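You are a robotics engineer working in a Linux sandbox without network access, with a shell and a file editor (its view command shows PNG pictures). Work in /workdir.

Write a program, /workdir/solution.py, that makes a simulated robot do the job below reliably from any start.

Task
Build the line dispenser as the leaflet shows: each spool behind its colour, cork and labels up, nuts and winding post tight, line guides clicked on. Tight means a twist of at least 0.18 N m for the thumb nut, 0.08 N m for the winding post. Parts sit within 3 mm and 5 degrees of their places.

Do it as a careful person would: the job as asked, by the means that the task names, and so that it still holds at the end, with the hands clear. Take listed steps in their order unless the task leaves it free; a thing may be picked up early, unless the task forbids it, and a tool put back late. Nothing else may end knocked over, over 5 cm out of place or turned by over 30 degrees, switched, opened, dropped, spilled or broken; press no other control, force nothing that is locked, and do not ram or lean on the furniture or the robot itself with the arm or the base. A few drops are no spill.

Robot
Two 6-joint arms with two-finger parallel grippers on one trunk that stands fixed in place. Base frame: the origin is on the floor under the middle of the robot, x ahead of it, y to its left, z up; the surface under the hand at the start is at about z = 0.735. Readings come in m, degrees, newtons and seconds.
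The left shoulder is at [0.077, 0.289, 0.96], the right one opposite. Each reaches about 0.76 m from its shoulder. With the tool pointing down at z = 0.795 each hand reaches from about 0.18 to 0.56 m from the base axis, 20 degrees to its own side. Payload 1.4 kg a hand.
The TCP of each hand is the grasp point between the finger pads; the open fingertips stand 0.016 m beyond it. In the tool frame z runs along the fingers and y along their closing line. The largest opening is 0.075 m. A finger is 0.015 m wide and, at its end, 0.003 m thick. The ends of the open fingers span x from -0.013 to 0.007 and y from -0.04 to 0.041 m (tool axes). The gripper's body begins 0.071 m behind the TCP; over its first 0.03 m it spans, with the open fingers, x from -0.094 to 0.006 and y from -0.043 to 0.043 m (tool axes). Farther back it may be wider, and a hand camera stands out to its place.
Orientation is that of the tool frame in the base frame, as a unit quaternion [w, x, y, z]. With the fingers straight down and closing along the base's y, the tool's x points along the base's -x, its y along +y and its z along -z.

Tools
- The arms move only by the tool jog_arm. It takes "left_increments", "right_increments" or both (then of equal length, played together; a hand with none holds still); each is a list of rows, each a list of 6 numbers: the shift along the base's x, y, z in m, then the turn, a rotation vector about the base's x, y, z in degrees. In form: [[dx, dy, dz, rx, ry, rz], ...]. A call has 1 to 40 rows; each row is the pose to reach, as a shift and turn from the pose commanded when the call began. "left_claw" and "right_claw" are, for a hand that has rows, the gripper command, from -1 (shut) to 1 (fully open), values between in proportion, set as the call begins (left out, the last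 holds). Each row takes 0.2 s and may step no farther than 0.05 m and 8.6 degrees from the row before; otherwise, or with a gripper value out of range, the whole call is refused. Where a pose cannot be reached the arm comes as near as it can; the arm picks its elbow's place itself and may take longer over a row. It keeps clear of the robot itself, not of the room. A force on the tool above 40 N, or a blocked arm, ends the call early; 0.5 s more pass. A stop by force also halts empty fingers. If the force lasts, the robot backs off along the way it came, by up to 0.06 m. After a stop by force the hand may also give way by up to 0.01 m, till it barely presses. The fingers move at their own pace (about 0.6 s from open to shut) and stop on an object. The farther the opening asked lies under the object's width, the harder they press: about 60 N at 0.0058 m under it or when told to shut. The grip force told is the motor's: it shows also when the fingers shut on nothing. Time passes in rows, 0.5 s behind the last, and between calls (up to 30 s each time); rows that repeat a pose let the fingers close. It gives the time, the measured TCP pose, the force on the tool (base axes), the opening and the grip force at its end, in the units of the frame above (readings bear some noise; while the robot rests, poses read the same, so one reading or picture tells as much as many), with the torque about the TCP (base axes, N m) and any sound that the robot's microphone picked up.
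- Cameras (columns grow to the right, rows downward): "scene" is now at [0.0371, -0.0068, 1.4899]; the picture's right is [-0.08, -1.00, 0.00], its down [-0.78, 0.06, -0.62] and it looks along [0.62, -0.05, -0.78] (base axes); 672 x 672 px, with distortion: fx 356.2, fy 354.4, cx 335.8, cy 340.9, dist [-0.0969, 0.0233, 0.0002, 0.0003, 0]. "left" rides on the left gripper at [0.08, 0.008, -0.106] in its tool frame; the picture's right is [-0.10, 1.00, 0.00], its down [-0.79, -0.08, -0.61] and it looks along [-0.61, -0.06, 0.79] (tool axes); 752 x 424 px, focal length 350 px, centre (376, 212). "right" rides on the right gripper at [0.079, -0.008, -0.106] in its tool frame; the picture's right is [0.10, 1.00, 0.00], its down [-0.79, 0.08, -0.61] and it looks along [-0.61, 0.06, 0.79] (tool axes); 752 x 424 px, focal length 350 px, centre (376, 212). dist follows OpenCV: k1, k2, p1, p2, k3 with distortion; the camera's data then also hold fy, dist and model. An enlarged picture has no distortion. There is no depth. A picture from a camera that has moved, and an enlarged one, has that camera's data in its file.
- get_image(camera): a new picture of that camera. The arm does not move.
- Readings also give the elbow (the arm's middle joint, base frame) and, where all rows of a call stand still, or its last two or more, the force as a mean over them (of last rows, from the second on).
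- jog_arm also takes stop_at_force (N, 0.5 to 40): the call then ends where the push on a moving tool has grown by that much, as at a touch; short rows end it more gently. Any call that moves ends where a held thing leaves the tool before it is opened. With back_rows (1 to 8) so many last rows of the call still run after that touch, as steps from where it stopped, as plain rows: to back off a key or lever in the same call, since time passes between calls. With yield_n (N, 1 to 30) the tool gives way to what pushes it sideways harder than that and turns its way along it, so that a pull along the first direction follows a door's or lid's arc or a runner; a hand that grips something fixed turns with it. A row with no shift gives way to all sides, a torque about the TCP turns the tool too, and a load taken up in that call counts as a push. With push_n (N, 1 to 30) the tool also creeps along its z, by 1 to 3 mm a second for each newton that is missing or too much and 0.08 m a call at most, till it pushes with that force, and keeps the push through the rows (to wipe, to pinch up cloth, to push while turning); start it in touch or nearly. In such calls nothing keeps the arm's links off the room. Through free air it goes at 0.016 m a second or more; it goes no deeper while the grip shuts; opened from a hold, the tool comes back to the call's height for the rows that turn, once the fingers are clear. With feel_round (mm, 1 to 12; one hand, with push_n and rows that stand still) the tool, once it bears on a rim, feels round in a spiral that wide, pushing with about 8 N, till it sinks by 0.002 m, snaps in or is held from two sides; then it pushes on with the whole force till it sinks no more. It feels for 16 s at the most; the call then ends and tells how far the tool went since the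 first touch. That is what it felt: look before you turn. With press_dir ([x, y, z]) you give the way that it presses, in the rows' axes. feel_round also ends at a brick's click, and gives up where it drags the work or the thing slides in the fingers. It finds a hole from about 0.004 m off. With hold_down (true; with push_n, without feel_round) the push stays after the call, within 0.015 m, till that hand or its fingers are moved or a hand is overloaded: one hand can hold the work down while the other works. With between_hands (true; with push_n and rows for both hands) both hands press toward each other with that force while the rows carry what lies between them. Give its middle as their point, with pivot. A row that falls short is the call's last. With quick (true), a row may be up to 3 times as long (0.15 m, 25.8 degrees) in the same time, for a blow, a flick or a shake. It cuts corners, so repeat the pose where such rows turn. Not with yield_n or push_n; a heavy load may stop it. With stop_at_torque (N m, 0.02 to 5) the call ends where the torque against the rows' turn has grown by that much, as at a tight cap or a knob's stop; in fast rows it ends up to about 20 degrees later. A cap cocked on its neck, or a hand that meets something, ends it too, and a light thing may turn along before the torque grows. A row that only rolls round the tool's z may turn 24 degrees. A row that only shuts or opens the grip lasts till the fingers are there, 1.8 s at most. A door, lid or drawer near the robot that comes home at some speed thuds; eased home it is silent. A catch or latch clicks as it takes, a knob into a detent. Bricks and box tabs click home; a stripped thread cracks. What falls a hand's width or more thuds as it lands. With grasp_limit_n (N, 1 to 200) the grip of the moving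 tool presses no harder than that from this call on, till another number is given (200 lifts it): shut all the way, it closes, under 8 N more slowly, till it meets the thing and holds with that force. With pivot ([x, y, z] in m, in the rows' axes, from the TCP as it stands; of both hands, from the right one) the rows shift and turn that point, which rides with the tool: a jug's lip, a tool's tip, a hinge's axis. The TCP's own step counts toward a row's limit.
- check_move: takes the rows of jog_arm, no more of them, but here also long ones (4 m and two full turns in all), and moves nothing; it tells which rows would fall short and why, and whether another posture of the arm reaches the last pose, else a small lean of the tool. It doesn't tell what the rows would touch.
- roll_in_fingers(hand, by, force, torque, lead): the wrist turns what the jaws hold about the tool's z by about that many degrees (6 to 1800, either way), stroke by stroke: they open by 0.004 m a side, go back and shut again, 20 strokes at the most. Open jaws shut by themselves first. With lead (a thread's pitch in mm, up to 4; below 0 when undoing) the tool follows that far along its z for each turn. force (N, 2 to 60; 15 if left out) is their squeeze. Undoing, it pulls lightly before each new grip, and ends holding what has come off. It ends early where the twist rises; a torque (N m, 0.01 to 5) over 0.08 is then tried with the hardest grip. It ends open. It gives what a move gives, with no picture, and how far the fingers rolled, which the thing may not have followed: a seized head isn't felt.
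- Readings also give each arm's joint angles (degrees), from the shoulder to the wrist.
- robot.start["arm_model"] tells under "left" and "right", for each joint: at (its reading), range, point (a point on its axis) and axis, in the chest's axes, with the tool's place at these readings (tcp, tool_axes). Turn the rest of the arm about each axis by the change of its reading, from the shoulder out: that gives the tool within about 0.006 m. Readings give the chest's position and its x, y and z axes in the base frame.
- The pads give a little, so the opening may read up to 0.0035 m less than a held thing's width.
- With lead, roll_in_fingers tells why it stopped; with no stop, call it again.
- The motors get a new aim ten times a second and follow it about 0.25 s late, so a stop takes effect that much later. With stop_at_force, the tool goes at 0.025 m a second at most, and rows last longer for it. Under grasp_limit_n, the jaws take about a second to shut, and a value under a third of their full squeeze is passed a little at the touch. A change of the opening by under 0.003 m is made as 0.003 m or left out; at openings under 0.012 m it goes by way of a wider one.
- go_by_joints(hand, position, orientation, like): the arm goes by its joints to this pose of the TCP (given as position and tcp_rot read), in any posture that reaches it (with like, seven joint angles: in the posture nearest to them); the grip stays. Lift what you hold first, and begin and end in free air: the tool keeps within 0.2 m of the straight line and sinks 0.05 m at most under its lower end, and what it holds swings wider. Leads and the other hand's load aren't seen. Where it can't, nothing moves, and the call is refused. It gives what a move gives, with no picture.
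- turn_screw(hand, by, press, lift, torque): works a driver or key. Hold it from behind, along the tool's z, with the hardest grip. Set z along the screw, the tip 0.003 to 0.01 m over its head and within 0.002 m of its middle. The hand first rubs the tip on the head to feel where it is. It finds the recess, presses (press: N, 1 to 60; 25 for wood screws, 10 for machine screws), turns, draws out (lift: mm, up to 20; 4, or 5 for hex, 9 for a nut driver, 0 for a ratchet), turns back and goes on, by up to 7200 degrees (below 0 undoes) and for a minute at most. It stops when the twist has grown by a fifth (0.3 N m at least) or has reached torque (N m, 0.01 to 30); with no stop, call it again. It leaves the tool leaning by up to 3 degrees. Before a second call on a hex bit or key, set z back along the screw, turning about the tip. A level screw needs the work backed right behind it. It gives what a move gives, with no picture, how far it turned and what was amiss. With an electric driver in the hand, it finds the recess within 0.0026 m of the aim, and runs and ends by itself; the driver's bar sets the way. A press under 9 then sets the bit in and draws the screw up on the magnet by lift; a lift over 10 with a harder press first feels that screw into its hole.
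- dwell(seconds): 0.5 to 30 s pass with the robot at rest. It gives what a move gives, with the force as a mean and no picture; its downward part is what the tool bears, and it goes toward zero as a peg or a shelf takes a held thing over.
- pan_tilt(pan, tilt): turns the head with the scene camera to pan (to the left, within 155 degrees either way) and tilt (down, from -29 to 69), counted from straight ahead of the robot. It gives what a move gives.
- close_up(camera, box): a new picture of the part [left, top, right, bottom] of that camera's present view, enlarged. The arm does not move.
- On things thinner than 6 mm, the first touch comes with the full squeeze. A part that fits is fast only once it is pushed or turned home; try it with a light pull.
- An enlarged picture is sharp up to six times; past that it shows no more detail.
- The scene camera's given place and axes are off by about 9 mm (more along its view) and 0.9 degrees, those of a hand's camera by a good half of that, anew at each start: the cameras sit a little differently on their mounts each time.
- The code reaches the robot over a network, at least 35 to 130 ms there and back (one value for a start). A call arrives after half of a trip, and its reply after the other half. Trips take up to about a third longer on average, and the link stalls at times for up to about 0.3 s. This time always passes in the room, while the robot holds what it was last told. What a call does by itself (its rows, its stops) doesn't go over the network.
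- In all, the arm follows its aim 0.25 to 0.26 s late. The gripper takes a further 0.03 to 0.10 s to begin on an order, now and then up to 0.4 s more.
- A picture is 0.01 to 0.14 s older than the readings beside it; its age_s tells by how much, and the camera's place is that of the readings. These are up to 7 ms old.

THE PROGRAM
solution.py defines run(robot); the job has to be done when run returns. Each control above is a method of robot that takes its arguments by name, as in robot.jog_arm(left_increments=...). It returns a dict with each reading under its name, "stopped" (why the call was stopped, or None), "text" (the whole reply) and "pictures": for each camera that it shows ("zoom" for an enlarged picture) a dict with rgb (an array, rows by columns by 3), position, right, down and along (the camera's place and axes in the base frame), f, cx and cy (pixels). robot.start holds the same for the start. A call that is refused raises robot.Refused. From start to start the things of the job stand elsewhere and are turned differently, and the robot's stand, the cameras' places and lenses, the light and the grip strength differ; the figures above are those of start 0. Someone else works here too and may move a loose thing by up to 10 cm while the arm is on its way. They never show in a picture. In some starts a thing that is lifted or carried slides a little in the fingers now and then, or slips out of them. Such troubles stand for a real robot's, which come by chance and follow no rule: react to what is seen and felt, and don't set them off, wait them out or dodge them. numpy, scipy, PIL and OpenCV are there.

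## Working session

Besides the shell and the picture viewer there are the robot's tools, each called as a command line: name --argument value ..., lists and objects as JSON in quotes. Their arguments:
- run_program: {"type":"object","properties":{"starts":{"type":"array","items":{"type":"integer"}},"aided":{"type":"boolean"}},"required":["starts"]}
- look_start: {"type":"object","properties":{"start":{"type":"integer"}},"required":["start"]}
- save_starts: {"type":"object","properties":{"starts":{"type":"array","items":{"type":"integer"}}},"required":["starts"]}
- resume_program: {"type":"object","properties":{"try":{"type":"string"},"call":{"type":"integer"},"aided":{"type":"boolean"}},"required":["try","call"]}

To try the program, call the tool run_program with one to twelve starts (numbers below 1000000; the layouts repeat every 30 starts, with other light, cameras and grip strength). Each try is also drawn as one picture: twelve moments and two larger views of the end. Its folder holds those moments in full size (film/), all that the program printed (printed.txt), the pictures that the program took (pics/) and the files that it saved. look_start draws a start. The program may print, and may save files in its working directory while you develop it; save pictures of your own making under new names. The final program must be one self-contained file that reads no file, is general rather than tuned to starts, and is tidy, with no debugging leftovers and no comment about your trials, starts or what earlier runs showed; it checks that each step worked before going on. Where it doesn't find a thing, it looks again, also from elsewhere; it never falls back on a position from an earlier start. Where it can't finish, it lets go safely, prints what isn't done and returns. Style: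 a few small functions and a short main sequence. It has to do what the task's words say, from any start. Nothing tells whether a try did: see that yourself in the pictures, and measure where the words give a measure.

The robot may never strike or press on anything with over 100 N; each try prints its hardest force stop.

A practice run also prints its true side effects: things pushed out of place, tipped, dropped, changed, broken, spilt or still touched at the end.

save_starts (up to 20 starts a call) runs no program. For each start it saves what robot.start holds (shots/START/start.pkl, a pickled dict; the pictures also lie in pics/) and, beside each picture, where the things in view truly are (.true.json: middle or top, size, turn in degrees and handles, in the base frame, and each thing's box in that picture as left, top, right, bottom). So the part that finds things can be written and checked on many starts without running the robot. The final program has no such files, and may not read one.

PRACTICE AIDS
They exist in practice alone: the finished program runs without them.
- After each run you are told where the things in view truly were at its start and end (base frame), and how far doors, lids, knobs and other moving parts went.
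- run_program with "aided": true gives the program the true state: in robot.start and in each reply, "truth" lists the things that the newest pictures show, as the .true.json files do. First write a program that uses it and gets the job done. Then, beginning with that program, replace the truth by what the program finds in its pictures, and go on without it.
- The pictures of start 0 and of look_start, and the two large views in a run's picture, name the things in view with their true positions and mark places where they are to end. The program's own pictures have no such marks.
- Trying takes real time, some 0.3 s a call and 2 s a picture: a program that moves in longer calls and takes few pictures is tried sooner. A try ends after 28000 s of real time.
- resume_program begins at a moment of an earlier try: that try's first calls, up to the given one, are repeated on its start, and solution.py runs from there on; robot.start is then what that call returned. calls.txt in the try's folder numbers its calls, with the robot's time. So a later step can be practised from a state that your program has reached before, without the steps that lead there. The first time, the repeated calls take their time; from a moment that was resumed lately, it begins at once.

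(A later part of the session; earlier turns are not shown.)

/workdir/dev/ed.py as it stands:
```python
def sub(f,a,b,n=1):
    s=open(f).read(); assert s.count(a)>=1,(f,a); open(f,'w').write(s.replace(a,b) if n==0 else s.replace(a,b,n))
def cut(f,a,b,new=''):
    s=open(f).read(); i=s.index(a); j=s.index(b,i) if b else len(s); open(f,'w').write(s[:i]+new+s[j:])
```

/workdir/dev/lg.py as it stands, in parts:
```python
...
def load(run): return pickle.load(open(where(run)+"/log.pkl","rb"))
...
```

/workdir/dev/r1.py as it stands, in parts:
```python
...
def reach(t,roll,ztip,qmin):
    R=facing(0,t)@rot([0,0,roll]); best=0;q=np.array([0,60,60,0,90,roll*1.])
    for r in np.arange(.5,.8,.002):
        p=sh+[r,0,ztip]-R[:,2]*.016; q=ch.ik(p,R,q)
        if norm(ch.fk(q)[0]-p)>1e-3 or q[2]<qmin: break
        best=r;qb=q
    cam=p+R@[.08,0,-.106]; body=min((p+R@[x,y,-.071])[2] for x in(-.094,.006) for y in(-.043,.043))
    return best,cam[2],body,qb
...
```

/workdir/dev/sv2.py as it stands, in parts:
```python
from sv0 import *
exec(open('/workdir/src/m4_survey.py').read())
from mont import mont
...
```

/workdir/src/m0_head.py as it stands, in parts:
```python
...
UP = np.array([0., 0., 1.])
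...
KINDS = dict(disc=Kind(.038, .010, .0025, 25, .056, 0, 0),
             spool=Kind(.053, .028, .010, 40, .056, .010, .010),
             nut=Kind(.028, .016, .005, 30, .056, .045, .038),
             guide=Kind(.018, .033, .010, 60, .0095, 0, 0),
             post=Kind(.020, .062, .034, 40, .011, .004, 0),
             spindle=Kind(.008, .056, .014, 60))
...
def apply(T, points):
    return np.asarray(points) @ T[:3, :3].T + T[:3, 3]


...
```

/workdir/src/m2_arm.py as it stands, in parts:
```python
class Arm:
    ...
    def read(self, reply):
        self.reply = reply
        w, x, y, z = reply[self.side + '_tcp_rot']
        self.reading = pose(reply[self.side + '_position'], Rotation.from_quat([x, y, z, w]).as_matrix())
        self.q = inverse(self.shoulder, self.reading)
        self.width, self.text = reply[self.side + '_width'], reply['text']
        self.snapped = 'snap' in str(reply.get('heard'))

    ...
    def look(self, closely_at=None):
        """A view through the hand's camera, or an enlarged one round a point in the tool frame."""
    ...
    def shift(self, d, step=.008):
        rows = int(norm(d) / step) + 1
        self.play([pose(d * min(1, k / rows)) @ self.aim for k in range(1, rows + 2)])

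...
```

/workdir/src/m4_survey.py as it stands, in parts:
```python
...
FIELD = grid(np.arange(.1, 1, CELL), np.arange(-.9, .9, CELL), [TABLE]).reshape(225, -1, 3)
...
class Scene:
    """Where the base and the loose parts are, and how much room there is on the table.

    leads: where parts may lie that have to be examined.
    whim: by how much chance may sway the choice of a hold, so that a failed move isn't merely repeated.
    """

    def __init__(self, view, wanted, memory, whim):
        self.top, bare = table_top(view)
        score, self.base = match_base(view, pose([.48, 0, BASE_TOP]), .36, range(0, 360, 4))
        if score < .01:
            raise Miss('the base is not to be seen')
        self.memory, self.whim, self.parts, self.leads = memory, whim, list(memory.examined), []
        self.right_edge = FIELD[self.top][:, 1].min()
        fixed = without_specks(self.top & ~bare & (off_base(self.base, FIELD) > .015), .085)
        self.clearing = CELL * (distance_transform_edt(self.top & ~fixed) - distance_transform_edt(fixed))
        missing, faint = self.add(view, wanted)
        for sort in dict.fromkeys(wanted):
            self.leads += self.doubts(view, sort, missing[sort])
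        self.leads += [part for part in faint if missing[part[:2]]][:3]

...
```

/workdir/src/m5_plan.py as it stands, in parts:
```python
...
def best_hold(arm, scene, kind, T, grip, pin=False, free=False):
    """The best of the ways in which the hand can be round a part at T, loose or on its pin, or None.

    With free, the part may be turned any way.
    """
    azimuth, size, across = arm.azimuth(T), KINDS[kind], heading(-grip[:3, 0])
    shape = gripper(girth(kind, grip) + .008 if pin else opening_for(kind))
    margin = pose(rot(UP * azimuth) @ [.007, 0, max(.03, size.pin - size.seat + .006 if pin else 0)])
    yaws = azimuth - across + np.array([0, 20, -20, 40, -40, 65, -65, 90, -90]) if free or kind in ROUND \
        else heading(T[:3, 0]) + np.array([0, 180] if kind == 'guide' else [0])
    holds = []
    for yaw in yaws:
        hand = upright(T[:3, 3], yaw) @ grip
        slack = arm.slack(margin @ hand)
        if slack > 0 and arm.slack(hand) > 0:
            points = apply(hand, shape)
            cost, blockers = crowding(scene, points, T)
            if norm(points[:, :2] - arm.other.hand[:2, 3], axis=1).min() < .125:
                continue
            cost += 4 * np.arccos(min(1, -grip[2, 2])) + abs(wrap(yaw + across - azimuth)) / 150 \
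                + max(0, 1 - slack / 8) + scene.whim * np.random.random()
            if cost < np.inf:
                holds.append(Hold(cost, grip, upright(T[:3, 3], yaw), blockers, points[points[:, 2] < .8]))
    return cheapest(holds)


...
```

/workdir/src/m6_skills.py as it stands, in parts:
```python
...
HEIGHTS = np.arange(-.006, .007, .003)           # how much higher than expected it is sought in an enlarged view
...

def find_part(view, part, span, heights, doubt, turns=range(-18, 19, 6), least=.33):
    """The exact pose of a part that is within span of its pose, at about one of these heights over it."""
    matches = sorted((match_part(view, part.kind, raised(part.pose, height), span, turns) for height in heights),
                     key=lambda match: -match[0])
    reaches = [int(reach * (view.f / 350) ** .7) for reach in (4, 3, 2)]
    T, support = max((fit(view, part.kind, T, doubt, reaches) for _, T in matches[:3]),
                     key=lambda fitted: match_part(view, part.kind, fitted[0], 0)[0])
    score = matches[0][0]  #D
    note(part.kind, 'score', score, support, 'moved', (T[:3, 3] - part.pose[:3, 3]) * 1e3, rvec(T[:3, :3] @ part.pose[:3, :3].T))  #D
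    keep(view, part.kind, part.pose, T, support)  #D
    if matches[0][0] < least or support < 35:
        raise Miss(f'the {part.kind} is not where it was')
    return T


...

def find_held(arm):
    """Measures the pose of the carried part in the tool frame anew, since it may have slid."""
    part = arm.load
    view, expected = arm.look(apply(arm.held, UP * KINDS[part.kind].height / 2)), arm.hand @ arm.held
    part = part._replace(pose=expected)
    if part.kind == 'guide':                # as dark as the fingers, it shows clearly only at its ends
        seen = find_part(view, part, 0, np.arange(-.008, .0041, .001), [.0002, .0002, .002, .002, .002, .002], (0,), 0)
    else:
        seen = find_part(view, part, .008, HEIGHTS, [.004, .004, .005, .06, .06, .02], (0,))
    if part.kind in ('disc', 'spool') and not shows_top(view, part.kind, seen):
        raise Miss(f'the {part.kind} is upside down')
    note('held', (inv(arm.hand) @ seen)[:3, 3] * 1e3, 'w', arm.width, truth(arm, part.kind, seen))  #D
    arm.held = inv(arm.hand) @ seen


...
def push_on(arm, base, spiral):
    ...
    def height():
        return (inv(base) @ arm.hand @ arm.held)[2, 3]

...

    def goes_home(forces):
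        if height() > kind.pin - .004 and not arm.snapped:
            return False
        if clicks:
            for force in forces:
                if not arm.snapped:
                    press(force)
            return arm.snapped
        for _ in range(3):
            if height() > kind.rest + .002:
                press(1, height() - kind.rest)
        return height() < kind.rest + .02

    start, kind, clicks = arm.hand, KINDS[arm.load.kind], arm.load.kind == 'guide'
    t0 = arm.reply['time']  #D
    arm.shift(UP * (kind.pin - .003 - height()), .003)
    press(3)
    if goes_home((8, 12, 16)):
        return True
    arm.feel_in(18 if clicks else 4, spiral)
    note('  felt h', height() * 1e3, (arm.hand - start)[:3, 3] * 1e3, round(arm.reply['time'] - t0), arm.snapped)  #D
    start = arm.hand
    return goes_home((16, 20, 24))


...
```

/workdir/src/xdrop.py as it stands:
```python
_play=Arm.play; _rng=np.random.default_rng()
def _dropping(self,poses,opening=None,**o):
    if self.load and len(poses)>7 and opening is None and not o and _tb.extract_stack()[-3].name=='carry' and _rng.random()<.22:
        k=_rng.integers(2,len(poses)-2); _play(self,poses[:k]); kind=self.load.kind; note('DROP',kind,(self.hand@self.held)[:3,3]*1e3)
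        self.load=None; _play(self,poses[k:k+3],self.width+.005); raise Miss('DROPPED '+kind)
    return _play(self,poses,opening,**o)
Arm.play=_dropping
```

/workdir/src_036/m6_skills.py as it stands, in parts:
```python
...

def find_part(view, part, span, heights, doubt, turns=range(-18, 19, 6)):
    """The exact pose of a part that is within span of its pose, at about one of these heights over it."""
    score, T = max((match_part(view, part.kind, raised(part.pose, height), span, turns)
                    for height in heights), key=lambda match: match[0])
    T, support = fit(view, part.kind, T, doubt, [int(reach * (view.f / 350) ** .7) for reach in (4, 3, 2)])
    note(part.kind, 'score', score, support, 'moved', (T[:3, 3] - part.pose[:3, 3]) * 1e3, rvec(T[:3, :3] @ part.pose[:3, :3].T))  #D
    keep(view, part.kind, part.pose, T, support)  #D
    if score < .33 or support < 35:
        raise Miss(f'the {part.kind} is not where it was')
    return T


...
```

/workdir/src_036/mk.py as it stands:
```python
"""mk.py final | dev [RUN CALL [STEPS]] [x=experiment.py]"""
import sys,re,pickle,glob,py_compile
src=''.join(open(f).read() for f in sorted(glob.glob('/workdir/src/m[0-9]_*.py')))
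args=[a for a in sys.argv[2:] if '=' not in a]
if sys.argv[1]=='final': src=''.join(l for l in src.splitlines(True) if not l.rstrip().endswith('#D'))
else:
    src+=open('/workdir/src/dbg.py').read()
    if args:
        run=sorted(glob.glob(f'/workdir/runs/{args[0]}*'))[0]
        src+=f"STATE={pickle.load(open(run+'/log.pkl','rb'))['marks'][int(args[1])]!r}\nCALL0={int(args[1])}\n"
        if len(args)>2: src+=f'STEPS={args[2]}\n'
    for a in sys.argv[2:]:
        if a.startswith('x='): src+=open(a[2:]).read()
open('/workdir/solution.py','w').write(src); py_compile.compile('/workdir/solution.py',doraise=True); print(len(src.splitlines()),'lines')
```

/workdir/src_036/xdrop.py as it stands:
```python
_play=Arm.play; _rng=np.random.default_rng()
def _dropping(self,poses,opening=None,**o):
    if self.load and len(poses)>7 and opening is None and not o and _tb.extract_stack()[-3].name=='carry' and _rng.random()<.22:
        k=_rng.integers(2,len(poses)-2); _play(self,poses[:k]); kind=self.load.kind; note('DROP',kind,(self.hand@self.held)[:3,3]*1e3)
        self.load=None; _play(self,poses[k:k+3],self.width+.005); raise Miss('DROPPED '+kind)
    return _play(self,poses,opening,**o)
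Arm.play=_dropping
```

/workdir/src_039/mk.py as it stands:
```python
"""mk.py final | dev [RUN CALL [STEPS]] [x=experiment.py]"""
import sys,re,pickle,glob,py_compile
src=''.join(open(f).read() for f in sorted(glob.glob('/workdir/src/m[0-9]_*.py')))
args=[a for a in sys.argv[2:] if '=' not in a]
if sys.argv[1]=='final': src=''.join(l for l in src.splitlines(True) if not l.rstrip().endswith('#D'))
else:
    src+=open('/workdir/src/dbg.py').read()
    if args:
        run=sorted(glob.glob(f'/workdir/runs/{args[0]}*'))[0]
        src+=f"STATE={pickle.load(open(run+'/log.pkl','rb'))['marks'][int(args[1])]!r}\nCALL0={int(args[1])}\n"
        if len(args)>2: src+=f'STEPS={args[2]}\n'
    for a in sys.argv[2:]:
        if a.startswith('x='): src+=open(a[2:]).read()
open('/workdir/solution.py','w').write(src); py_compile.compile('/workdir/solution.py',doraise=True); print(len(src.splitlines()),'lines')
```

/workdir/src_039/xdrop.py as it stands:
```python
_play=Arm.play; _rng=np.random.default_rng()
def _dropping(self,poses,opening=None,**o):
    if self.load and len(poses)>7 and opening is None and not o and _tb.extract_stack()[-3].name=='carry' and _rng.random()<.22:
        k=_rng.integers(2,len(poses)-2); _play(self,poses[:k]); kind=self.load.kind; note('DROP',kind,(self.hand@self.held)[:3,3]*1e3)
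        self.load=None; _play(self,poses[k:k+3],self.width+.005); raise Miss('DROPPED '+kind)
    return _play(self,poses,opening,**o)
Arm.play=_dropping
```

View /workdir/pics/a.png

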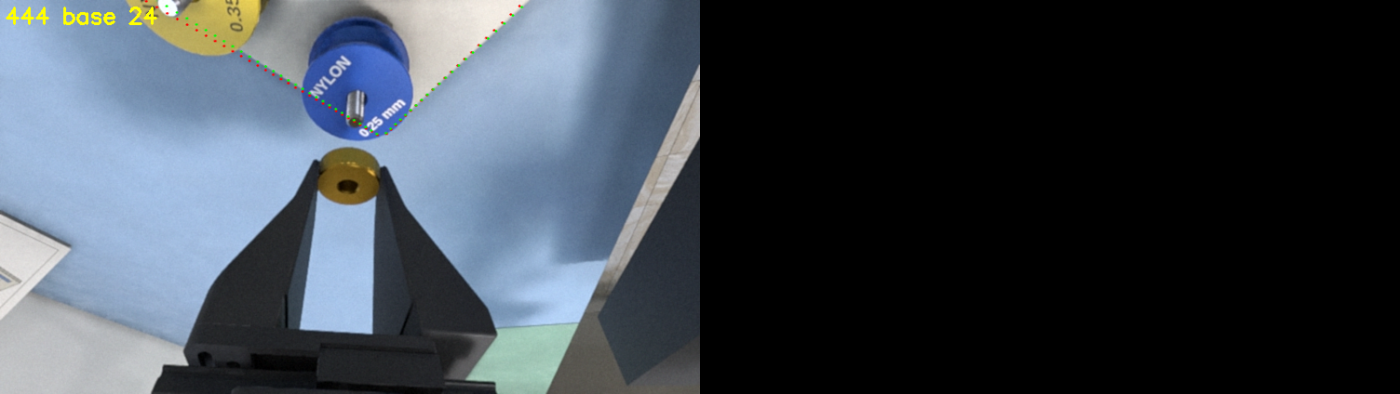

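```bash
cd /workdir/src; cat > /tmp/e4.py <<'EOF'
exec(open('/workdir/dev/ed.py').read())
f='m6_skills.py'
cut(f,"def find_held(","    if part.kind in ('disc', 'spool') and not shows_top",'''def find_held(arm):
    """Measures the pose of the carried part in the tool frame anew, since it may have slid."""
    part = arm.load._replace(pose=arm.hand @ arm.held)
    if part.kind == 'guide':                # as dark as the fingers, it does not show between them
        return
    view = arm.look(apply(arm.held, UP * KINDS[part.kind].height / 2))
    seen = find_part(view, part, .008, HEIGHTS, [.004, .004, .005, .06, .06, .02])
''')
sub(f,"def find_part(view, part, span, heights, doubt, turns=range(-18, 19, 6), least=.33):","def find_part(view, part, span, heights, doubt, turns=range(-18, 19, 6)):")
sub(f,"matches[0][0] < least or","matches[0][0] < .33 or")
sub(f,"    def goes_home(forces):\n","    def goes_home(hardest):\n")
sub(f,"            for force in forces:\n","            for force in range(8, hardest + 1, 4):\n")
sub(f,"goes_home((8, 12, 16))","goes_home(16)")
sub(f,"goes_home((16, 20, 24))","goes_home(24)")
sub(f,"arm.shift(UP * (kind.pin - .003 - height()), .003)","arm.shift(UP * (kind.pin - .004 - height()), .003)")
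f='m4_survey.py'
sub(f,'''so that a failed move isn't merely repeated.
''','''so that a failed move isn't merely repeated.
    reserve: how much farther than needed the arm has to be able to reach.
''')
sub(f,'''        self.right_edge = FIELD''','''        self.reserve = .007 + min(.03, .02 * whim) * np.random.random()
        self.right_edge = FIELD''')
sub('m5_plan.py',"[.007, 0, max(.03,","[scene.reserve, 0, max(.03,")
EOF
python /tmp/e4.py; python mk.py dev; grep -n "Scene\|whim" ../dev/pl.py ../dev/pf.py | head; sed -n 1,60p ../dev/pl.py
```

```text
1840 lines
../dev/pl.py:15:    T=list(T.values()); S=Scene.__new__(Scene); S.memory=Memory(); S.mounted=S.memory.mounted; S.whim=0; S.parts=[]; cols=list(SLOTS); free=np.zeros(FIELD.shape[:2],bool); tray=None
# offline planner simulation on the true layouts
import sys,time,json,glob,pickle
exec(''.join(open(f'/workdir/src/{m}.py').read() for m in('m0_head','m1_kin','m2_arm','m3_vision','m4_survey','m5_plan')))
np.set_printoptions(precision=2,suppress=True,linewidth=170)
mount,shift_part,rake,haul,turn_up='mount','shift','rake','haul','turn'
NAME={'brake disc':'disc','suture spool':'spool','thumb nut':'nut','line guide':'guide','winding post':'post'}
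def layout(s):
    T={}
    for f in glob.glob(f'/workdir/shots/{s}/pics/*.true.json'):
        for t in json.load(open(f))['things']: T[(t['name'],tuple(t['centre']))]=t
    for r in glob.glob('/workdir/runs/025_*'):
        if int(r.split('start')[1])%30==s:
            T={(t['name'],tuple(t['centre'])):t for n,kw,x,*_ in pickle.load(open(r+'/log.pkl','rb')) for t in x.get('truth') or []}
            T={(k[0],i):t for i,(k,t) in enumerate(T.items())}
    T=list(T.values()); S=Scene.__new__(Scene); S.memory=Memory(); S.mounted=S.memory.mounted; S.whim=0; S.parts=[]; cols=list(SLOTS); free=np.zeros(FIELD.shape[:2],bool); tray=None
    for t in T:
        if t['name']=='dispenser base': S.base=upright([*t['centre'][:2],BASE_TOP],t['yaw'])
        elif t['name']=='fittings tray': tray=upright([*t['centre'][:2],0],t['yaw']); size=t['size']
        elif not any(norm(p.pose[:2,3]-t['centre'][:2])<.01 for p in S.parts): k=NAME[t['name']]; S.parts.append(Part(k,cols.pop() if k=='spool' else '',upright([*t['centre'][:2],TABLE],t['yaw'])))
    if tray is None:
        P=np.array([p.pose[:3,3] for p in S.parts if p.kind in('nut','guide','post')]); N=[p for p in S.parts if p.kind=='nut']
        tray=upright(P.mean(0),heading(N[0].pose[:3,3]-N[1].pose[:3,3])); size=(.25,.19)
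    free=(FIELD[...,0]>.19)&(FIELD[...,0]<.82)&(FIELD[...,1]>tray[1,3]-.25)&(FIELD[...,1]<tray[1,3]+.95)&(np.max(abs(apply(inv(tray),FIELD)[...,:2])-np.array(size[:2])/2,-1)>0)
    S.clearing=cv2.distanceTransform(np.uint8(free),cv2.DIST_L2,5)*CELL
    return S
class Rb: start=pickle.load(open('/workdir/shots/0/start.pkl','rb'))
Arm.aim_anew=lambda s:None
arms=[Arm(Rb,s,h) for s,h in zip(('left','right'),SHOULDERS)]
arms[0].other,arms[1].other=arms[::-1]
def parked(S):
    edge=FIELD[S.clearing>0][:,1].min(); swing = np.degrees(np.arcsin(np.clip((-edge - .32) / .27, 0, .87)))
    for arm, azimuth, radius in zip(arms, (60, -swing), (.26, .22)): arm.reading = pose(arm.shoulder + rot(UP * azimuth) @ [radius, 0, -.01], facing(azimuth))
import os
for a in arms: a.lean=np.array([0,float(os.environ.get("LEAN",0)),0])
def sim(s,rng=None):
    S=layout(s); out=[]; tm=0; parked(S)
    for home in homes():
        if not any(p[:2]==sort_of(home) for p in S.parts): S.mounted.append(home); out.append('?'); continue
        for k in range(14):
            t0=time.time()
            try: m=plan(arms,S,home)
            except Miss as e: out.append(f'MISS {home.kind} {e}'); break
            tm=max(tm,time.time()-t0); a=m.details[0]; p=m.details[1]; rest=[q for q in S.parts if norm(q.pose[:2,3]-p.pose[:2,3])>.002]
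            tilt=lambda g:round(np.degrees(np.arccos(-g[2,2])))
            if m.skill=='mount': S.parts=rest; S.mounted.append(home); out.append(f'{a.side[0]}{p.kind[0].upper()}{tilt(m.details[2])}'); break
            if m.skill=='shift': S.parts=rest+[p._replace(pose=m.details[3])]; out.append(f'{a.side[0]}>{p.kind[0]}{tilt(m.details[2])}')
            if m.skill=='rake': S.parts=rest+[p._replace(pose=pose(m.details[4])@p.pose)]; out.append(f'rake{p.kind[0]}{m.details[2]}')
            if m.skill=='haul':
                d=m.details[3]; at=apply(inv(S.base),p.pose[:3,3]); n=int(round(norm(d)/.02))
                for i in range(n): S.base=drawn(S.base,at,d/n)
                c=apply(S.base,at); S.base=pose(c+np.r_[np.random.randn(2)*.008,0])@upright(0,np.random.randn()*norm(d)*100)@pose(-c)@S.base
                out.append(f'[{a.side[0]}haul{tilt(m.details[2])} {norm(d)*100:.0f}cm→{S.base[0,3]*100:.0f},{S.base[1,3]*100:.0f},{heading(S.base[:3,0]):.0f}]')
        else: out.append('LOOP')
    b,h=awkwardness(S.base); print(s,' '.join(out),f'| {b.max()*1e3:.0f} n={len(out)} t={tm:.1f}',flush=True)
if __name__=='__main__':
    for s in map(int,sys.argv[1:]): sim(s)
```

```bash
cd /workdir/dev; sed -i 's/S.whim=0;/S.whim=0; S.reserve=.007;/' pl.py; cd ../src; python mk.py dev x=xdrop.py
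```

```text
1847 lines
```

run_program --starts '[361,362,363,365,369,370,371,375,376,378,380]' --aided true

```text
start 361: the program ran to its end; ended at 2234 s after 1245 calls; force stops 0; side effects: none; picture: runs/041_start361/film.png
truly, at the start (base frame, m): dispenser base middle [0.434, 0.145, 0.769], turned -143.0 degrees; brake disc middle [0.375, 0.332, 0.74], turned -3.0 degrees; suture spool middle [0.539, 0.446, 0.749], turned -120.0 degrees; brake disc middle [0.528, 0.329, 0.74], turned 154.0 degrees; suture spool middle [0.682, 0.349, 0.749], turned -58.0 degrees; brake disc middle [0.45, 0.344, 0.74], turned -145.0 degrees; suture spool middle [0.447, 0.419, 0.749], turned -65.0 degrees; thumb nut middle [0.461, -0.146, 0.747], turned 23.0 degrees; line guide middle [0.378, -0.181, 0.755], turned -59.0 degrees; thumb nut middle [0.488, -0.211, 0.747], turned 23.0 degrees; line guide middle [0.398, -0.229, 0.755], turned -79.0 degrees; thumb nut middle [0.515, -0.276, 0.747], turned 23.0 degrees; line guide middle [0.418, -0.277, 0.755], turned -62.0 degrees; winding post middle [0.442, -0.322, 0.77], turned 23.0 degrees; fittings tray middle [0.444, -0.235, 0.74], turned -67.0 degrees
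truly, at the end (base frame, m): dispenser base middle [0.404, 0.155, 0.769], turned -131.0 degrees; brake disc middle [0.486, 0.207, 0.752], turned -12.0 degrees; suture spool middle [0.486, 0.206, 0.771], turned 123.0 degrees; suture spool middle [0.433, 0.146, 0.771], turned -123.0 degrees; suture spool middle [0.381, 0.085, 0.771], turned -112.0 degrees; thumb nut middle [0.486, 0.206, 0.793], turned -8.0 degrees; line guide middle [0.446, 0.24, 0.763], turned 48.0 degrees; thumb nut middle [0.433, 0.146, 0.793], turned 145.0 degrees; line guide middle [0.394, 0.18, 0.763], turned 50.0 degrees; thumb nut middle [0.381, 0.085, 0.793], turned 54.0 degrees; line guide middle [0.342, 0.12, 0.763], turned 49.0 degrees; winding post middle [0.298, 0.088, 0.778], turned 158.0 degrees; fittings tray middle [0.443, -0.235, 0.74], turned -67.0 degrees; tissue box middle [0.207, -0.885, 0.886], turned 176.0 degrees
The line dispenser is built.

start 362: the program ran to its end; ended at 32 s after 45 calls; force stops 0; side effects: none; picture: runs/041_start362/film.png
truly, at the start (base frame, m): dispenser base middle [0.465, 0.144, 0.769], turned -178.0 degrees; brake disc middle [0.554, 0.426, 0.74], turned -81.0 degrees; suture spool middle [0.576, 0.32, 0.749], turned -113.0 degrees; brake disc middle [0.686, 0.123, 0.74], turned 43.0 degrees; suture spool middle [0.656, 0.376, 0.749], turned -85.0 degrees; brake disc middle [0.409, 0.259, 0.74], turned 73.0 degrees; suture spool middle [0.473, 0.36, 0.749], turned -48.0 degrees; thumb nut middle [0.61, -0.069, 0.747], turned -25.0 degrees; line guide middle [0.529, -0.032, 0.755], turned -107.0 degrees; thumb nut middle [0.581, -0.133, 0.747], turned -25.0 degrees; line guide middle [0.507, -0.079,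 0.755], turned -127.0 degrees; thumb nut middle [0.552, -0.197, 0.747], turned -25.0 degrees; line guide middle [0.485, -0.127, 0.755], turned -110.0 degrees; winding post middle [0.469, -0.175, 0.77], turned -25.0 degrees
truly, at the end (base frame, m): dispenser base middle [0.465, 0.144, 0.769], turned -178.0 degrees; brake disc middle [0.554, 0.426, 0.74], turned -81.0 degrees; suture spool middle [0.576, 0.32, 0.749], turned -113.0 degrees; brake disc middle [0.686, 0.123, 0.74], turned 43.0 degrees; suture spool middle [0.656, 0.376, 0.749], turned -85.0 degrees; brake disc middle [0.409, 0.259, 0.74], turned 73.0 degrees; suture spool middle [0.473, 0.36, 0.749], turned -48.0 degrees; thumb nut middle [0.61, -0.069, 0.747], turned -25.0 degrees; line guide middle [0.529, -0.032, 0.755], turned -107.0 degrees; thumb nut middle [0.581, -0.133, 0.747], turned -25.0 degrees; line guide middle [0.507, -0.079, 0.755], turned -127.0 degrees; thumb nut middle [0.552, -0.197, 0.747], turned -25.0 degrees; line guide middle [0.485, -0.127, 0.755], turned -110.0 degrees; winding post middle [0.469, -0.175, 0.77], turned -25.0 degrees; fittings tray middle [0.534, -0.117, 0.74], turned -115.0 degrees
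Stopped: the base is not to be seen. Not done: blue disc, yellow disc, brown disc, blue spool, yellow spool, brown spool, blue nut, yellow nut, brown nut, blue guide, yellow guide, brown guide, post

start 363: the program ran to its end; ended at 2106 s after 961 calls; force stops 0; side effects: none; picture: runs/041_start363/film.png
truly, at the start (base frame, m): dispenser base middle [0.46, 0.026, 0.769], turned -114.0 degrees; brake disc middle [0.252, 0.252, 0.74], turned 2.0 degrees; suture spool middle [0.538, 0.291, 0.749], turned -95.0 degrees; brake disc middle [0.66, 0.205, 0.74], turned -21.0 degrees; suture spool middle [0.619, 0.28, 0.749], turned -95.0 degrees; brake disc middle [0.618, 0.067, 0.74], turned 47.0 degrees; suture spool middle [0.447, 0.253, 0.749], turned -56.0 degrees; thumb nut middle [0.492, -0.294, 0.747], turned 11.0 degrees; line guide middle [0.404, -0.311, 0.755], turned -71.0 degrees; thumb nut middle [0.506, -0.363, 0.747], turned 11.0 degrees; line guide middle [0.414, -0.362, 0.755], turned -91.0 degrees; thumb nut middle [0.519, -0.432, 0.747], turned 11.0 degrees; line guide middle [0.424, -0.413, 0.755], turned -74.0 degrees; winding post middle [0.438, -0.462, 0.77], turned 11.0 degrees; fittings tray middle [0.457, -0.377, 0.74], turned -79.0 degrees
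truly, at the end (base frame, m): dispenser base middle [0.352, 0.05, 0.769], turned -78.0 degrees; brake disc middle [0.184, 0.211, 0.74], turned -10.0 degrees; suture spool middle [0.538, 0.291, 0.749], turned -95.0 degrees; brake disc middle [0.377, 0.068, 0.752], turned -68.0 degrees; suture spool middle [0.619, 0.28, 0.749], turned -95.0 degrees; brake disc middle [0.36, 0.147, 0.752], turned 43.0 degrees; suture spool middle [0.447, 0.253, 0.749], turned -56.0 degrees; thumb nut middle [0.492, -0.294, 0.747], turned 11.0 degrees; line guide middle [0.404, -0.311, 0.755], turned -71.0 degrees; thumb nut middle [0.506, -0.363, 0.747], turned 11.0 degrees; line guide middle [0.414, -0.362, 0.755], turned -91.0 degrees; thumb nut middle [0.519, -0.432, 0.747], turned 11.0 degrees; line guide middle [0.424, -0.413, 0.755], turned -74.0 degrees; winding post middle [0.438, -0.462, 0.77], turned 11.0 degrees; fittings tray middle [0.457, -0.377, 0.74], turned -79.0 degrees
Stopped: no disc is to be seen. Not done: brown disc, blue spool, yellow spool, brown spool, blue nut, yellow nut, brown nut, blue guide, yellow guide, brown guide, post

start 365: the program ran to its end; ended at 2860 s after 1572 calls; force stops 1, the hardest at 40 N; side effects: none; picture: runs/041_start365/film.png
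truly, at the start (base frame, m): dispenser base middle [0.496, 0.098, 0.769], turned -8.0 degrees; brake disc middle [0.685, 0.177, 0.74], turned 51.0 degrees; suture spool middle [0.593, 0.314, 0.749], turned -95.0 degrees; brake disc middle [0.715, 0.035, 0.74], turned -137.0 degrees; suture spool middle [0.783, 0.314, 0.749], turned -57.0 degrees; brake disc middle [0.512, -0.09, 0.74], turned 43.0 degrees; suture spool middle [0.453, 0.234, 0.749], turned -75.0 degrees; thumb nut middle [0.575, -0.242, 0.747], turned 28.0 degrees; line guide middle [0.495, -0.285, 0.755], turned -54.0 degrees; thumb nut middle [0.608, -0.304, 0.747], turned 28.0 degrees; line guide middle [0.52, -0.331, 0.755], turned -74.0 degrees; thumb nut middle [0.641, -0.366, 0.747], turned 28.0 degrees; line guide middle [0.545, -0.376, 0.755], turned -57.0 degrees; winding post middle [0.573, -0.419, 0.77], turned 28.0 degrees; fittings tray middle [0.566, -0.332, 0.74], turned -62.0 degrees
truly, at the end (base frame, m): dispenser base middle [0.35, -0.041, 0.769], turned -52.0 degrees; suture spool middle [0.317, 0.049, 0.771], turned -124.0 degrees; suture spool middle [0.365, -0.014, 0.771], turned -177.0 degrees; suture spool middle [0.413, -0.078, 0.771], turned -157.0 degrees; thumb nut middle [0.316, 0.049, 0.793], turned -21.0 degrees; line guide middle [0.275, 0.017, 0.763], turned 127.0 degrees; thumb nut middle [0.365, -0.015, 0.793], turned 62.0 degrees; line guide middle [0.324, -0.046, 0.763], turned -52.0 degrees; thumb nut middle [0.414, -0.078, 0.793], turned 46.0 degrees; line guide middle [0.372, -0.11, 0.763], turned -53.0 degrees; winding post middle [0.394, -0.158, 0.778], turned 69.0 degrees
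The line dispenser is built.

start 369: the program ran to its end; ended at 1886 s after 1071 calls; force stops 0; side effects: none; picture: runs/041_start369/film.png
truly, at the start (base frame, m): dispenser base middle [0.497, 0.045, 0.769], turned -88.0 degrees; brake disc middle [0.627, -0.074, 0.74], turned -98.0 degrees; suture spool middle [0.54, 0.329, 0.749], turned -106.0 degrees; brake disc middle [0.547, 0.414, 0.74], turned 177.0 degrees; suture spool middle [0.583, 0.241, 0.749], turned -64.0 degrees; brake disc middle [0.665, 0.056, 0.74], turned -173.0 degrees; suture spool middle [0.41, 0.252, 0.749], turned -52.0 degrees; thumb nut middle [0.496, -0.213, 0.747], turned 3.0 degrees; line guide middle [0.406, -0.217, 0.755], turned -79.0 degrees; thumb nut middle [0.499, -0.283, 0.747], turned 3.0 degrees; line guide middle [0.408, -0.269, 0.755], turned -99.0 degrees; thumb nut middle [0.502, -0.353, 0.747], turned 3.0 degrees; line guide middle [0.411, -0.321, 0.755], turned -82.0 degrees; winding post middle [0.418, -0.372, 0.77], turned 3.0 degrees; fittings tray middle [0.449, -0.29, 0.74], turned -87.0 degrees
truly, at the end (base frame, m): dispenser base middle [0.333, 0.003, 0.769], turned -89.0 degrees; suture spool middle [0.359, 0.096, 0.771], turned -154.0 degrees; suture spool middle [0.361, 0.015, 0.771], turned -48.0 degrees; suture spool middle [0.362, -0.064, 0.771], turned -163.0 degrees; thumb nut middle [0.359, 0.095, 0.793], turned 115.0 degrees; line guide middle [0.307, 0.094, 0.763], turned -89.0 degrees; thumb nut middle [0.362, -0.065, 0.793], turned 17.0 degrees; line guide middle [0.308, 0.014, 0.763], turned -89.0 degrees; thumb nut middle [0.36, 0.015, 0.793], turned 38.0 degrees; line guide middle [0.31, -0.066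, 0.763], turned -89.0 degrees; winding post middle [0.299, -0.118, 0.778], turned 56.0 degrees; fittings tray middle [0.449, -0.29, 0.74], turned -87.0 degrees
The line dispenser is built.

start 370: the program ran to its end; ended at 3052 s after 1604 calls; force stops 0; side effects: none; picture: runs/041_start370/film.png
truly, at the start (base frame, m): dispenser base middle [0.502, 0.041, 0.769], turned -91.0 degrees; brake disc middle [0.677, 0.084, 0.74], turned 143.0 degrees; suture spool middle [0.538, 0.314, 0.749], turned -120.0 degrees; brake disc middle [0.383, -0.097, 0.74], turned 151.0 degrees; suture spool middle [0.763, 0.255, 0.749], turned -74.0 degrees; brake disc middle [0.584, 0.43, 0.74], turned 167.0 degrees; suture spool middle [0.372, 0.337, 0.749], turned -54.0 degrees; thumb nut middle [0.629, -0.258, 0.747], turned -24.0 degrees; line guide middle [0.547, -0.221, 0.755], turned -106.0 degrees; thumb nut middle [0.601, -0.322, 0.747], turned -24.0 degrees; line guide middle [0.526, -0.269, 0.755], turned -126.0 degrees; thumb nut middle [0.572, -0.386, 0.747], turned -24.0 degrees; line guide middle [0.505, -0.316, 0.755], turned -109.0 degrees; winding post middle [0.489, -0.365, 0.77], turned -24.0 degrees; fittings tray middle [0.553, -0.306, 0.74], turned -114.0 degrees
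truly, at the end (base frame, m): dispenser base middle [0.341, 0.01, 0.769], turned -74.0 degrees; suture spool middle [0.343, 0.106, 0.771], turned -136.0 degrees; suture spool middle [0.365, 0.029, 0.771], turned 90.0 degrees; suture spool middle [0.387, -0.048, 0.771], turned -170.0 degrees; thumb nut middle [0.387, -0.048, 0.793], turned 34.0 degrees; line guide middle [0.293, 0.091, 0.763], turned -74.0 degrees; thumb nut middle [0.365, 0.029, 0.793], turned 23.0 degrees; line guide middle [0.315, 0.014, 0.763], turned -74.0 degrees; thumb nut middle [0.343, 0.106, 0.793], turned 21.0 degrees; line guide middle [0.337, -0.062, 0.763], turned -74.0 degrees; winding post middle [0.34, -0.116, 0.778], turned 22.0 degrees
The line dispenser is built.

start 371: the program ran to its end; ended at 2392 s after 1255 calls; force stops 0; side effects: none; picture: runs/041_start371/film.png
truly, at the start (base frame, m): dispenser base middle [0.587, 0.024, 0.769], turned -110.0 degrees; brake disc middle [0.373, -0.081, 0.74], turned -170.0 degrees; suture spool middle [0.593, 0.235, 0.749], turned -124.0 degrees; brake disc middle [0.438, 0.064, 0.74], turned 86.0 degrees; suture spool middle [0.659, 0.323, 0.749], turned -113.0 degrees; brake disc middle [0.763, 0.232, 0.74], turned -110.0 degrees; suture spool middle [0.484, 0.287, 0.749], turned -24.0 degrees; thumb nut middle [0.555, -0.297, 0.747], turned 4.0 degrees; line guide middle [0.466, -0.304, 0.755], turned -78.0 degrees; thumb nut middle [0.56, -0.367, 0.747], turned 4.0 degrees; line guide middle [0.469, -0.356, 0.755], turned -98.0 degrees; thumb nut middle [0.565, -0.437, 0.747], turned 4.0 degrees; line guide middle [0.473, -0.408, 0.755], turned -81.0 degrees; winding post middle [0.482,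 -0.458, 0.77], turned 4.0 degrees; fittings tray middle [0.511, -0.376, 0.74], turned -86.0 degrees
truly, at the end (base frame, m): dispenser base middle [0.362, -0.052, 0.769], turned -53.0 degrees; suture spool middle [0.329, 0.039, 0.771], turned -163.0 degrees; suture spool middle [0.377, -0.025, 0.771], turned 157.0 degrees; suture spool middle [0.424, -0.09, 0.771], turned -90.0 degrees; thumb nut middle [0.329, 0.039, 0.793], turned 131.0 degrees; line guide middle [0.287, 0.007, 0.763], turned -53.0 degrees; thumb nut middle [0.377, -0.026, 0.793], turned -54.0 degrees; line guide middle [0.383, -0.121, 0.763], turned 128.0 degrees; thumb nut middle [0.425, -0.09, 0.793], turned -57.0 degrees; line guide middle [0.335, -0.057, 0.763], turned -54.0 degrees; winding post middle [0.404, -0.17, 0.778], turned 51.0 degrees; fittings tray middle [0.511, -0.376, 0.74], turned -86.0 degrees
The line dispenser is built.

start 375: the program ran to its end; ended at 3741 s after 2070 calls; force stops 0; side effects: none; picture: runs/041_start375/film.png
truly, at the start (base frame, m): dispenser base middle [0.476, 0.09, 0.769], turned -94.0 degrees; brake disc middle [0.341, 0.124, 0.74], turned -45.0 degrees; suture spool middle [0.55, 0.37, 0.749], turned -67.0 degrees; brake disc middle [0.665, 0.239, 0.74], turned -94.0 degrees; suture spool middle [0.761, 0.328, 0.749], turned -48.0 degrees; brake disc middle [0.591, -0.013, 0.74], turned -85.0 degrees; suture spool middle [0.457, 0.352, 0.749], turned -74.0 degrees; thumb nut middle [0.528, -0.144, 0.747], turned 14.0 degrees; line guide middle [0.441, -0.166, 0.755], turned -68.0 degrees; thumb nut middle [0.546, -0.212, 0.747], turned 14.0 degrees; line guide middle [0.454, -0.217, 0.755], turned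 -88.0 degrees; thumb nut middle [0.563, -0.28, 0.747], turned 14.0 degrees; line guide middle [0.467, -0.267, 0.755], turned -71.0 degrees; winding post middle [0.484, -0.315, 0.77], turned 14.0 degrees; fittings tray middle [0.498, -0.229, 0.74], turned -76.0 degrees
truly, at the end (base frame, m): dispenser base middle [0.354, 0.051, 0.769], turned -90.0 degrees; suture spool middle [0.382, 0.144, 0.771], turned -13.0 degrees; suture spool middle [0.382, 0.064, 0.771], turned -106.0 degrees; suture spool middle [0.382, -0.017, 0.771], turned -82.0 degrees; thumb nut middle [0.382, 0.143, 0.793], turned -40.0 degrees; line guide middle [0.33, 0.143, 0.763], turned -90.0 degrees; thumb nut middle [0.382, 0.063, 0.793], turned -41.0 degrees; line guide middle [0.33, 0.063, 0.763], turned -90.0 degrees; thumb nut middle [0.383, -0.017, 0.793], turned -104.0 degrees; line guide middle [0.331, -0.017, 0.763], turned -90.0 degrees; winding post middle [0.319, -0.069, 0.778], turned 53.0 degrees; fittings tray middle [0.498, -0.229, 0.74], turned -76.0 degrees; tissue box middle [0.207, -0.885, 0.886], turned 176.0 degrees
The line dispenser is built.

start 376: the program ran to its end; ended at 2795 s after 1529 calls; force stops 0; side effects: none; picture: runs/041_start376/film.png
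truly, at the start (base frame, m): dispenser base middle [0.615, 0.057, 0.769], turned -66.0 degrees; brake disc middle [0.675, 0.477, 0.74], turned 145.0 degrees; suture spool middle [0.588, 0.312, 0.749], turned -136.0 degrees; brake disc middle [0.455, 0.302, 0.74], turned -121.0 degrees; suture spool middle [0.624, 0.407, 0.749], turned -90.0 degrees; brake disc middle [0.443, 0.05, 0.74], turned 145.0 degrees; suture spool middle [0.529, 0.419, 0.749], turned -64.0 degrees; thumb nut middle [0.581, -0.224, 0.747], turned 3.0 degrees; line guide middle [0.491, -0.228, 0.755], turned -79.0 degrees; thumb nut middle [0.584, -0.293, 0.747], turned 3.0 degrees; line guide middle [0.494, -0.28, 0.755], turned -99.0 degrees; thumb nut middle [0.588, -0.363, 0.747], turned 3.0 degrees; line guide middle [0.496, -0.332, 0.755], turned -82.0 degrees; winding post middle [0.504, -0.383, 0.77], turned 3.0 degrees; fittings tray middle [0.535, -0.301, 0.74], turned -87.0 degrees
truly, at the end (base frame, m): dispenser base middle [0.386, 0.284, 0.769], turned -49.0 degrees; suture spool middle [0.347, 0.372, 0.771], turned -126.0 degrees; suture spool middle [0.4, 0.312, 0.771], turned -141.0 degrees; suture spool middle [0.452, 0.252, 0.771], turned 162.0 degrees; thumb nut middle [0.347, 0.372, 0.793], turned 68.0 degrees; line guide middle [0.308, 0.338, 0.763], turned -49.0 degrees; thumb nut middle [0.399, 0.311, 0.793], turned 64.0 degrees; line guide middle [0.413, 0.217, 0.763], turned -49.0 degrees; thumb nut middle [0.452, 0.251, 0.793], turned -64.0 degrees; line guide middle [0.36, 0.277, 0.763], turned -49.0 degrees; winding post middle [0.438, 0.17, 0.778], turned 87.0 degrees
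The line dispenser is built.

start 378: the program ran to its end; ended at 1142 s after 568 calls; force stops 1, the hardest at 40 N; side effects: none; picture: runs/041_start378/film.png
truly, at the start (base frame, m): dispenser base middle [0.489, -0.177, 0.769], turned 173.0 degrees; brake disc middle [0.383, -0.016, 0.74], turned 81.0 degrees; suture spool middle [0.572, 0.052, 0.749], turned -89.0 degrees; brake disc middle [0.488, 0.291, 0.74], turned 144.0 degrees; suture spool middle [0.68, 0.183, 0.749], turned -120.0 degrees; brake disc middle [0.718, -0.016, 0.74], turned 105.0 degrees; suture spool middle [0.563, 0.148, 0.749], turned -88.0 degrees; thumb nut middle [0.542, -0.392, 0.747], turned -2.0 degrees; line guide middle [0.452, -0.389, 0.755], turned -84.0 degrees; thumb nut middle [0.54, -0.461, 0.747], turned -2.0 degrees; line guide middle [0.451, -0.441, 0.755], turned -104.0 degrees; thumb nut middle [0.538, -0.531, 0.747], turned -2.0 degrees; line guide middle [0.449, -0.493, 0.755], turned -87.0 degrees; winding post middle [0.453, -0.544, 0.77], turned -2.0 degrees; fittings tray middle [0.49, -0.465, 0.74], turned -92.0 degrees
truly, at the end (base frame, m): dispenser base middle [0.37, -0.009, 0.769], turned 79.0 degrees; brake disc middle [0.325, -0.094, 0.752], turned 63.0 degrees; suture spool middle [0.572, 0.052, 0.749], turned -89.0 degrees; brake disc middle [0.446, 0.045, 0.752], turned 115.0 degrees; suture spool middle [0.68, 0.183, 0.749], turned -120.0 degrees; brake disc middle [0.34, -0.015, 0.752], turned 126.0 degrees; suture spool middle [0.563, 0.148, 0.749], turned -88.0 degrees; thumb nut middle [0.542, -0.392, 0.747], turned -2.0 degrees; line guide middle [0.452, -0.389, 0.755], turned -84.0 degrees; thumb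 nut middle [0.54, -0.461, 0.747], turned -2.0 degrees; line guide middle [0.451, -0.441, 0.755], turned -104.0 degrees; thumb nut middle [0.538, -0.531, 0.747], turned -2.0 degrees; line guide middle [0.449, -0.493, 0.755], turned -87.0 degrees; winding post middle [0.453, -0.544, 0.77], turned -2.0 degrees; fittings tray middle [0.49, -0.465, 0.74], turned -92.0 degrees
Stopped: there is no way to get at it. Not done: brown disc, blue spool, yellow spool, brown spool, blue nut, yellow nut, brown nut, blue guide, yellow guide, brown guide, post

start 380: the program ran to its end; ended at 2460 s after 1350 calls; force stops 0; side effects: none; picture: runs/041_start380/film.png
truly, at the start (base frame, m): dispenser base middle [0.653, 0.091, 0.769], turned -82.0 degrees; brake disc middle [0.795, 0.249, 0.74], turned 159.0 degrees; suture spool middle [0.596, 0.355, 0.749], turned -103.0 degrees; brake disc middle [0.464, 0.013, 0.74], turned 59.0 degrees; suture spool middle [0.692, 0.329, 0.749], turned -92.0 degrees; brake disc middle [0.383, 0.196, 0.74], turned -100.0 degrees; suture spool middle [0.502, 0.3, 0.749], turned -50.0 degrees; thumb nut middle [0.625, -0.218, 0.747], turned -35.0 degrees; line guide middle [0.551, -0.166, 0.755], turned -117.0 degrees; thumb nut middle [0.585, -0.275, 0.747], turned -35.0 degrees; line guide middle [0.521, -0.209, 0.755], turned -137.0 degrees; thumb nut middle [0.545, -0.333, 0.747], turned -35.0 degrees; line guide middle [0.492, -0.252, 0.755], turned -120.0 degrees; winding post middle [0.466, -0.296, 0.77], turned -35.0 degrees; fittings tray middle [0.541, -0.251, 0.74], turned -125.0 degrees
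truly, at the end (base frame, m): dispenser base middle [0.359, 0.004, 0.769], turned -74.0 degrees; suture spool middle [0.36, 0.101, 0.771], turned -123.0 degrees; suture spool middle [0.382, 0.024, 0.771], turned -161.0 degrees; suture spool middle [0.405, -0.053, 0.771], turned 133.0 degrees; thumb nut middle [0.405, -0.053, 0.793], turned -26.0 degrees; line guide middle [0.333, 0.009, 0.763], turned -74.0 degrees; thumb nut middle [0.383, 0.023, 0.793], turned 18.0 degrees; line guide middle [0.31, 0.086, 0.763], turned -74.0 degrees; thumb nut middle [0.36, 0.1, 0.793], turned 32.0 degrees; line guide middle [0.355, -0.068, 0.763], turned -73.0 degrees; winding post middle [0.358, -0.121, 0.778], turned 2.0 degrees
The line dispenser is built.
```

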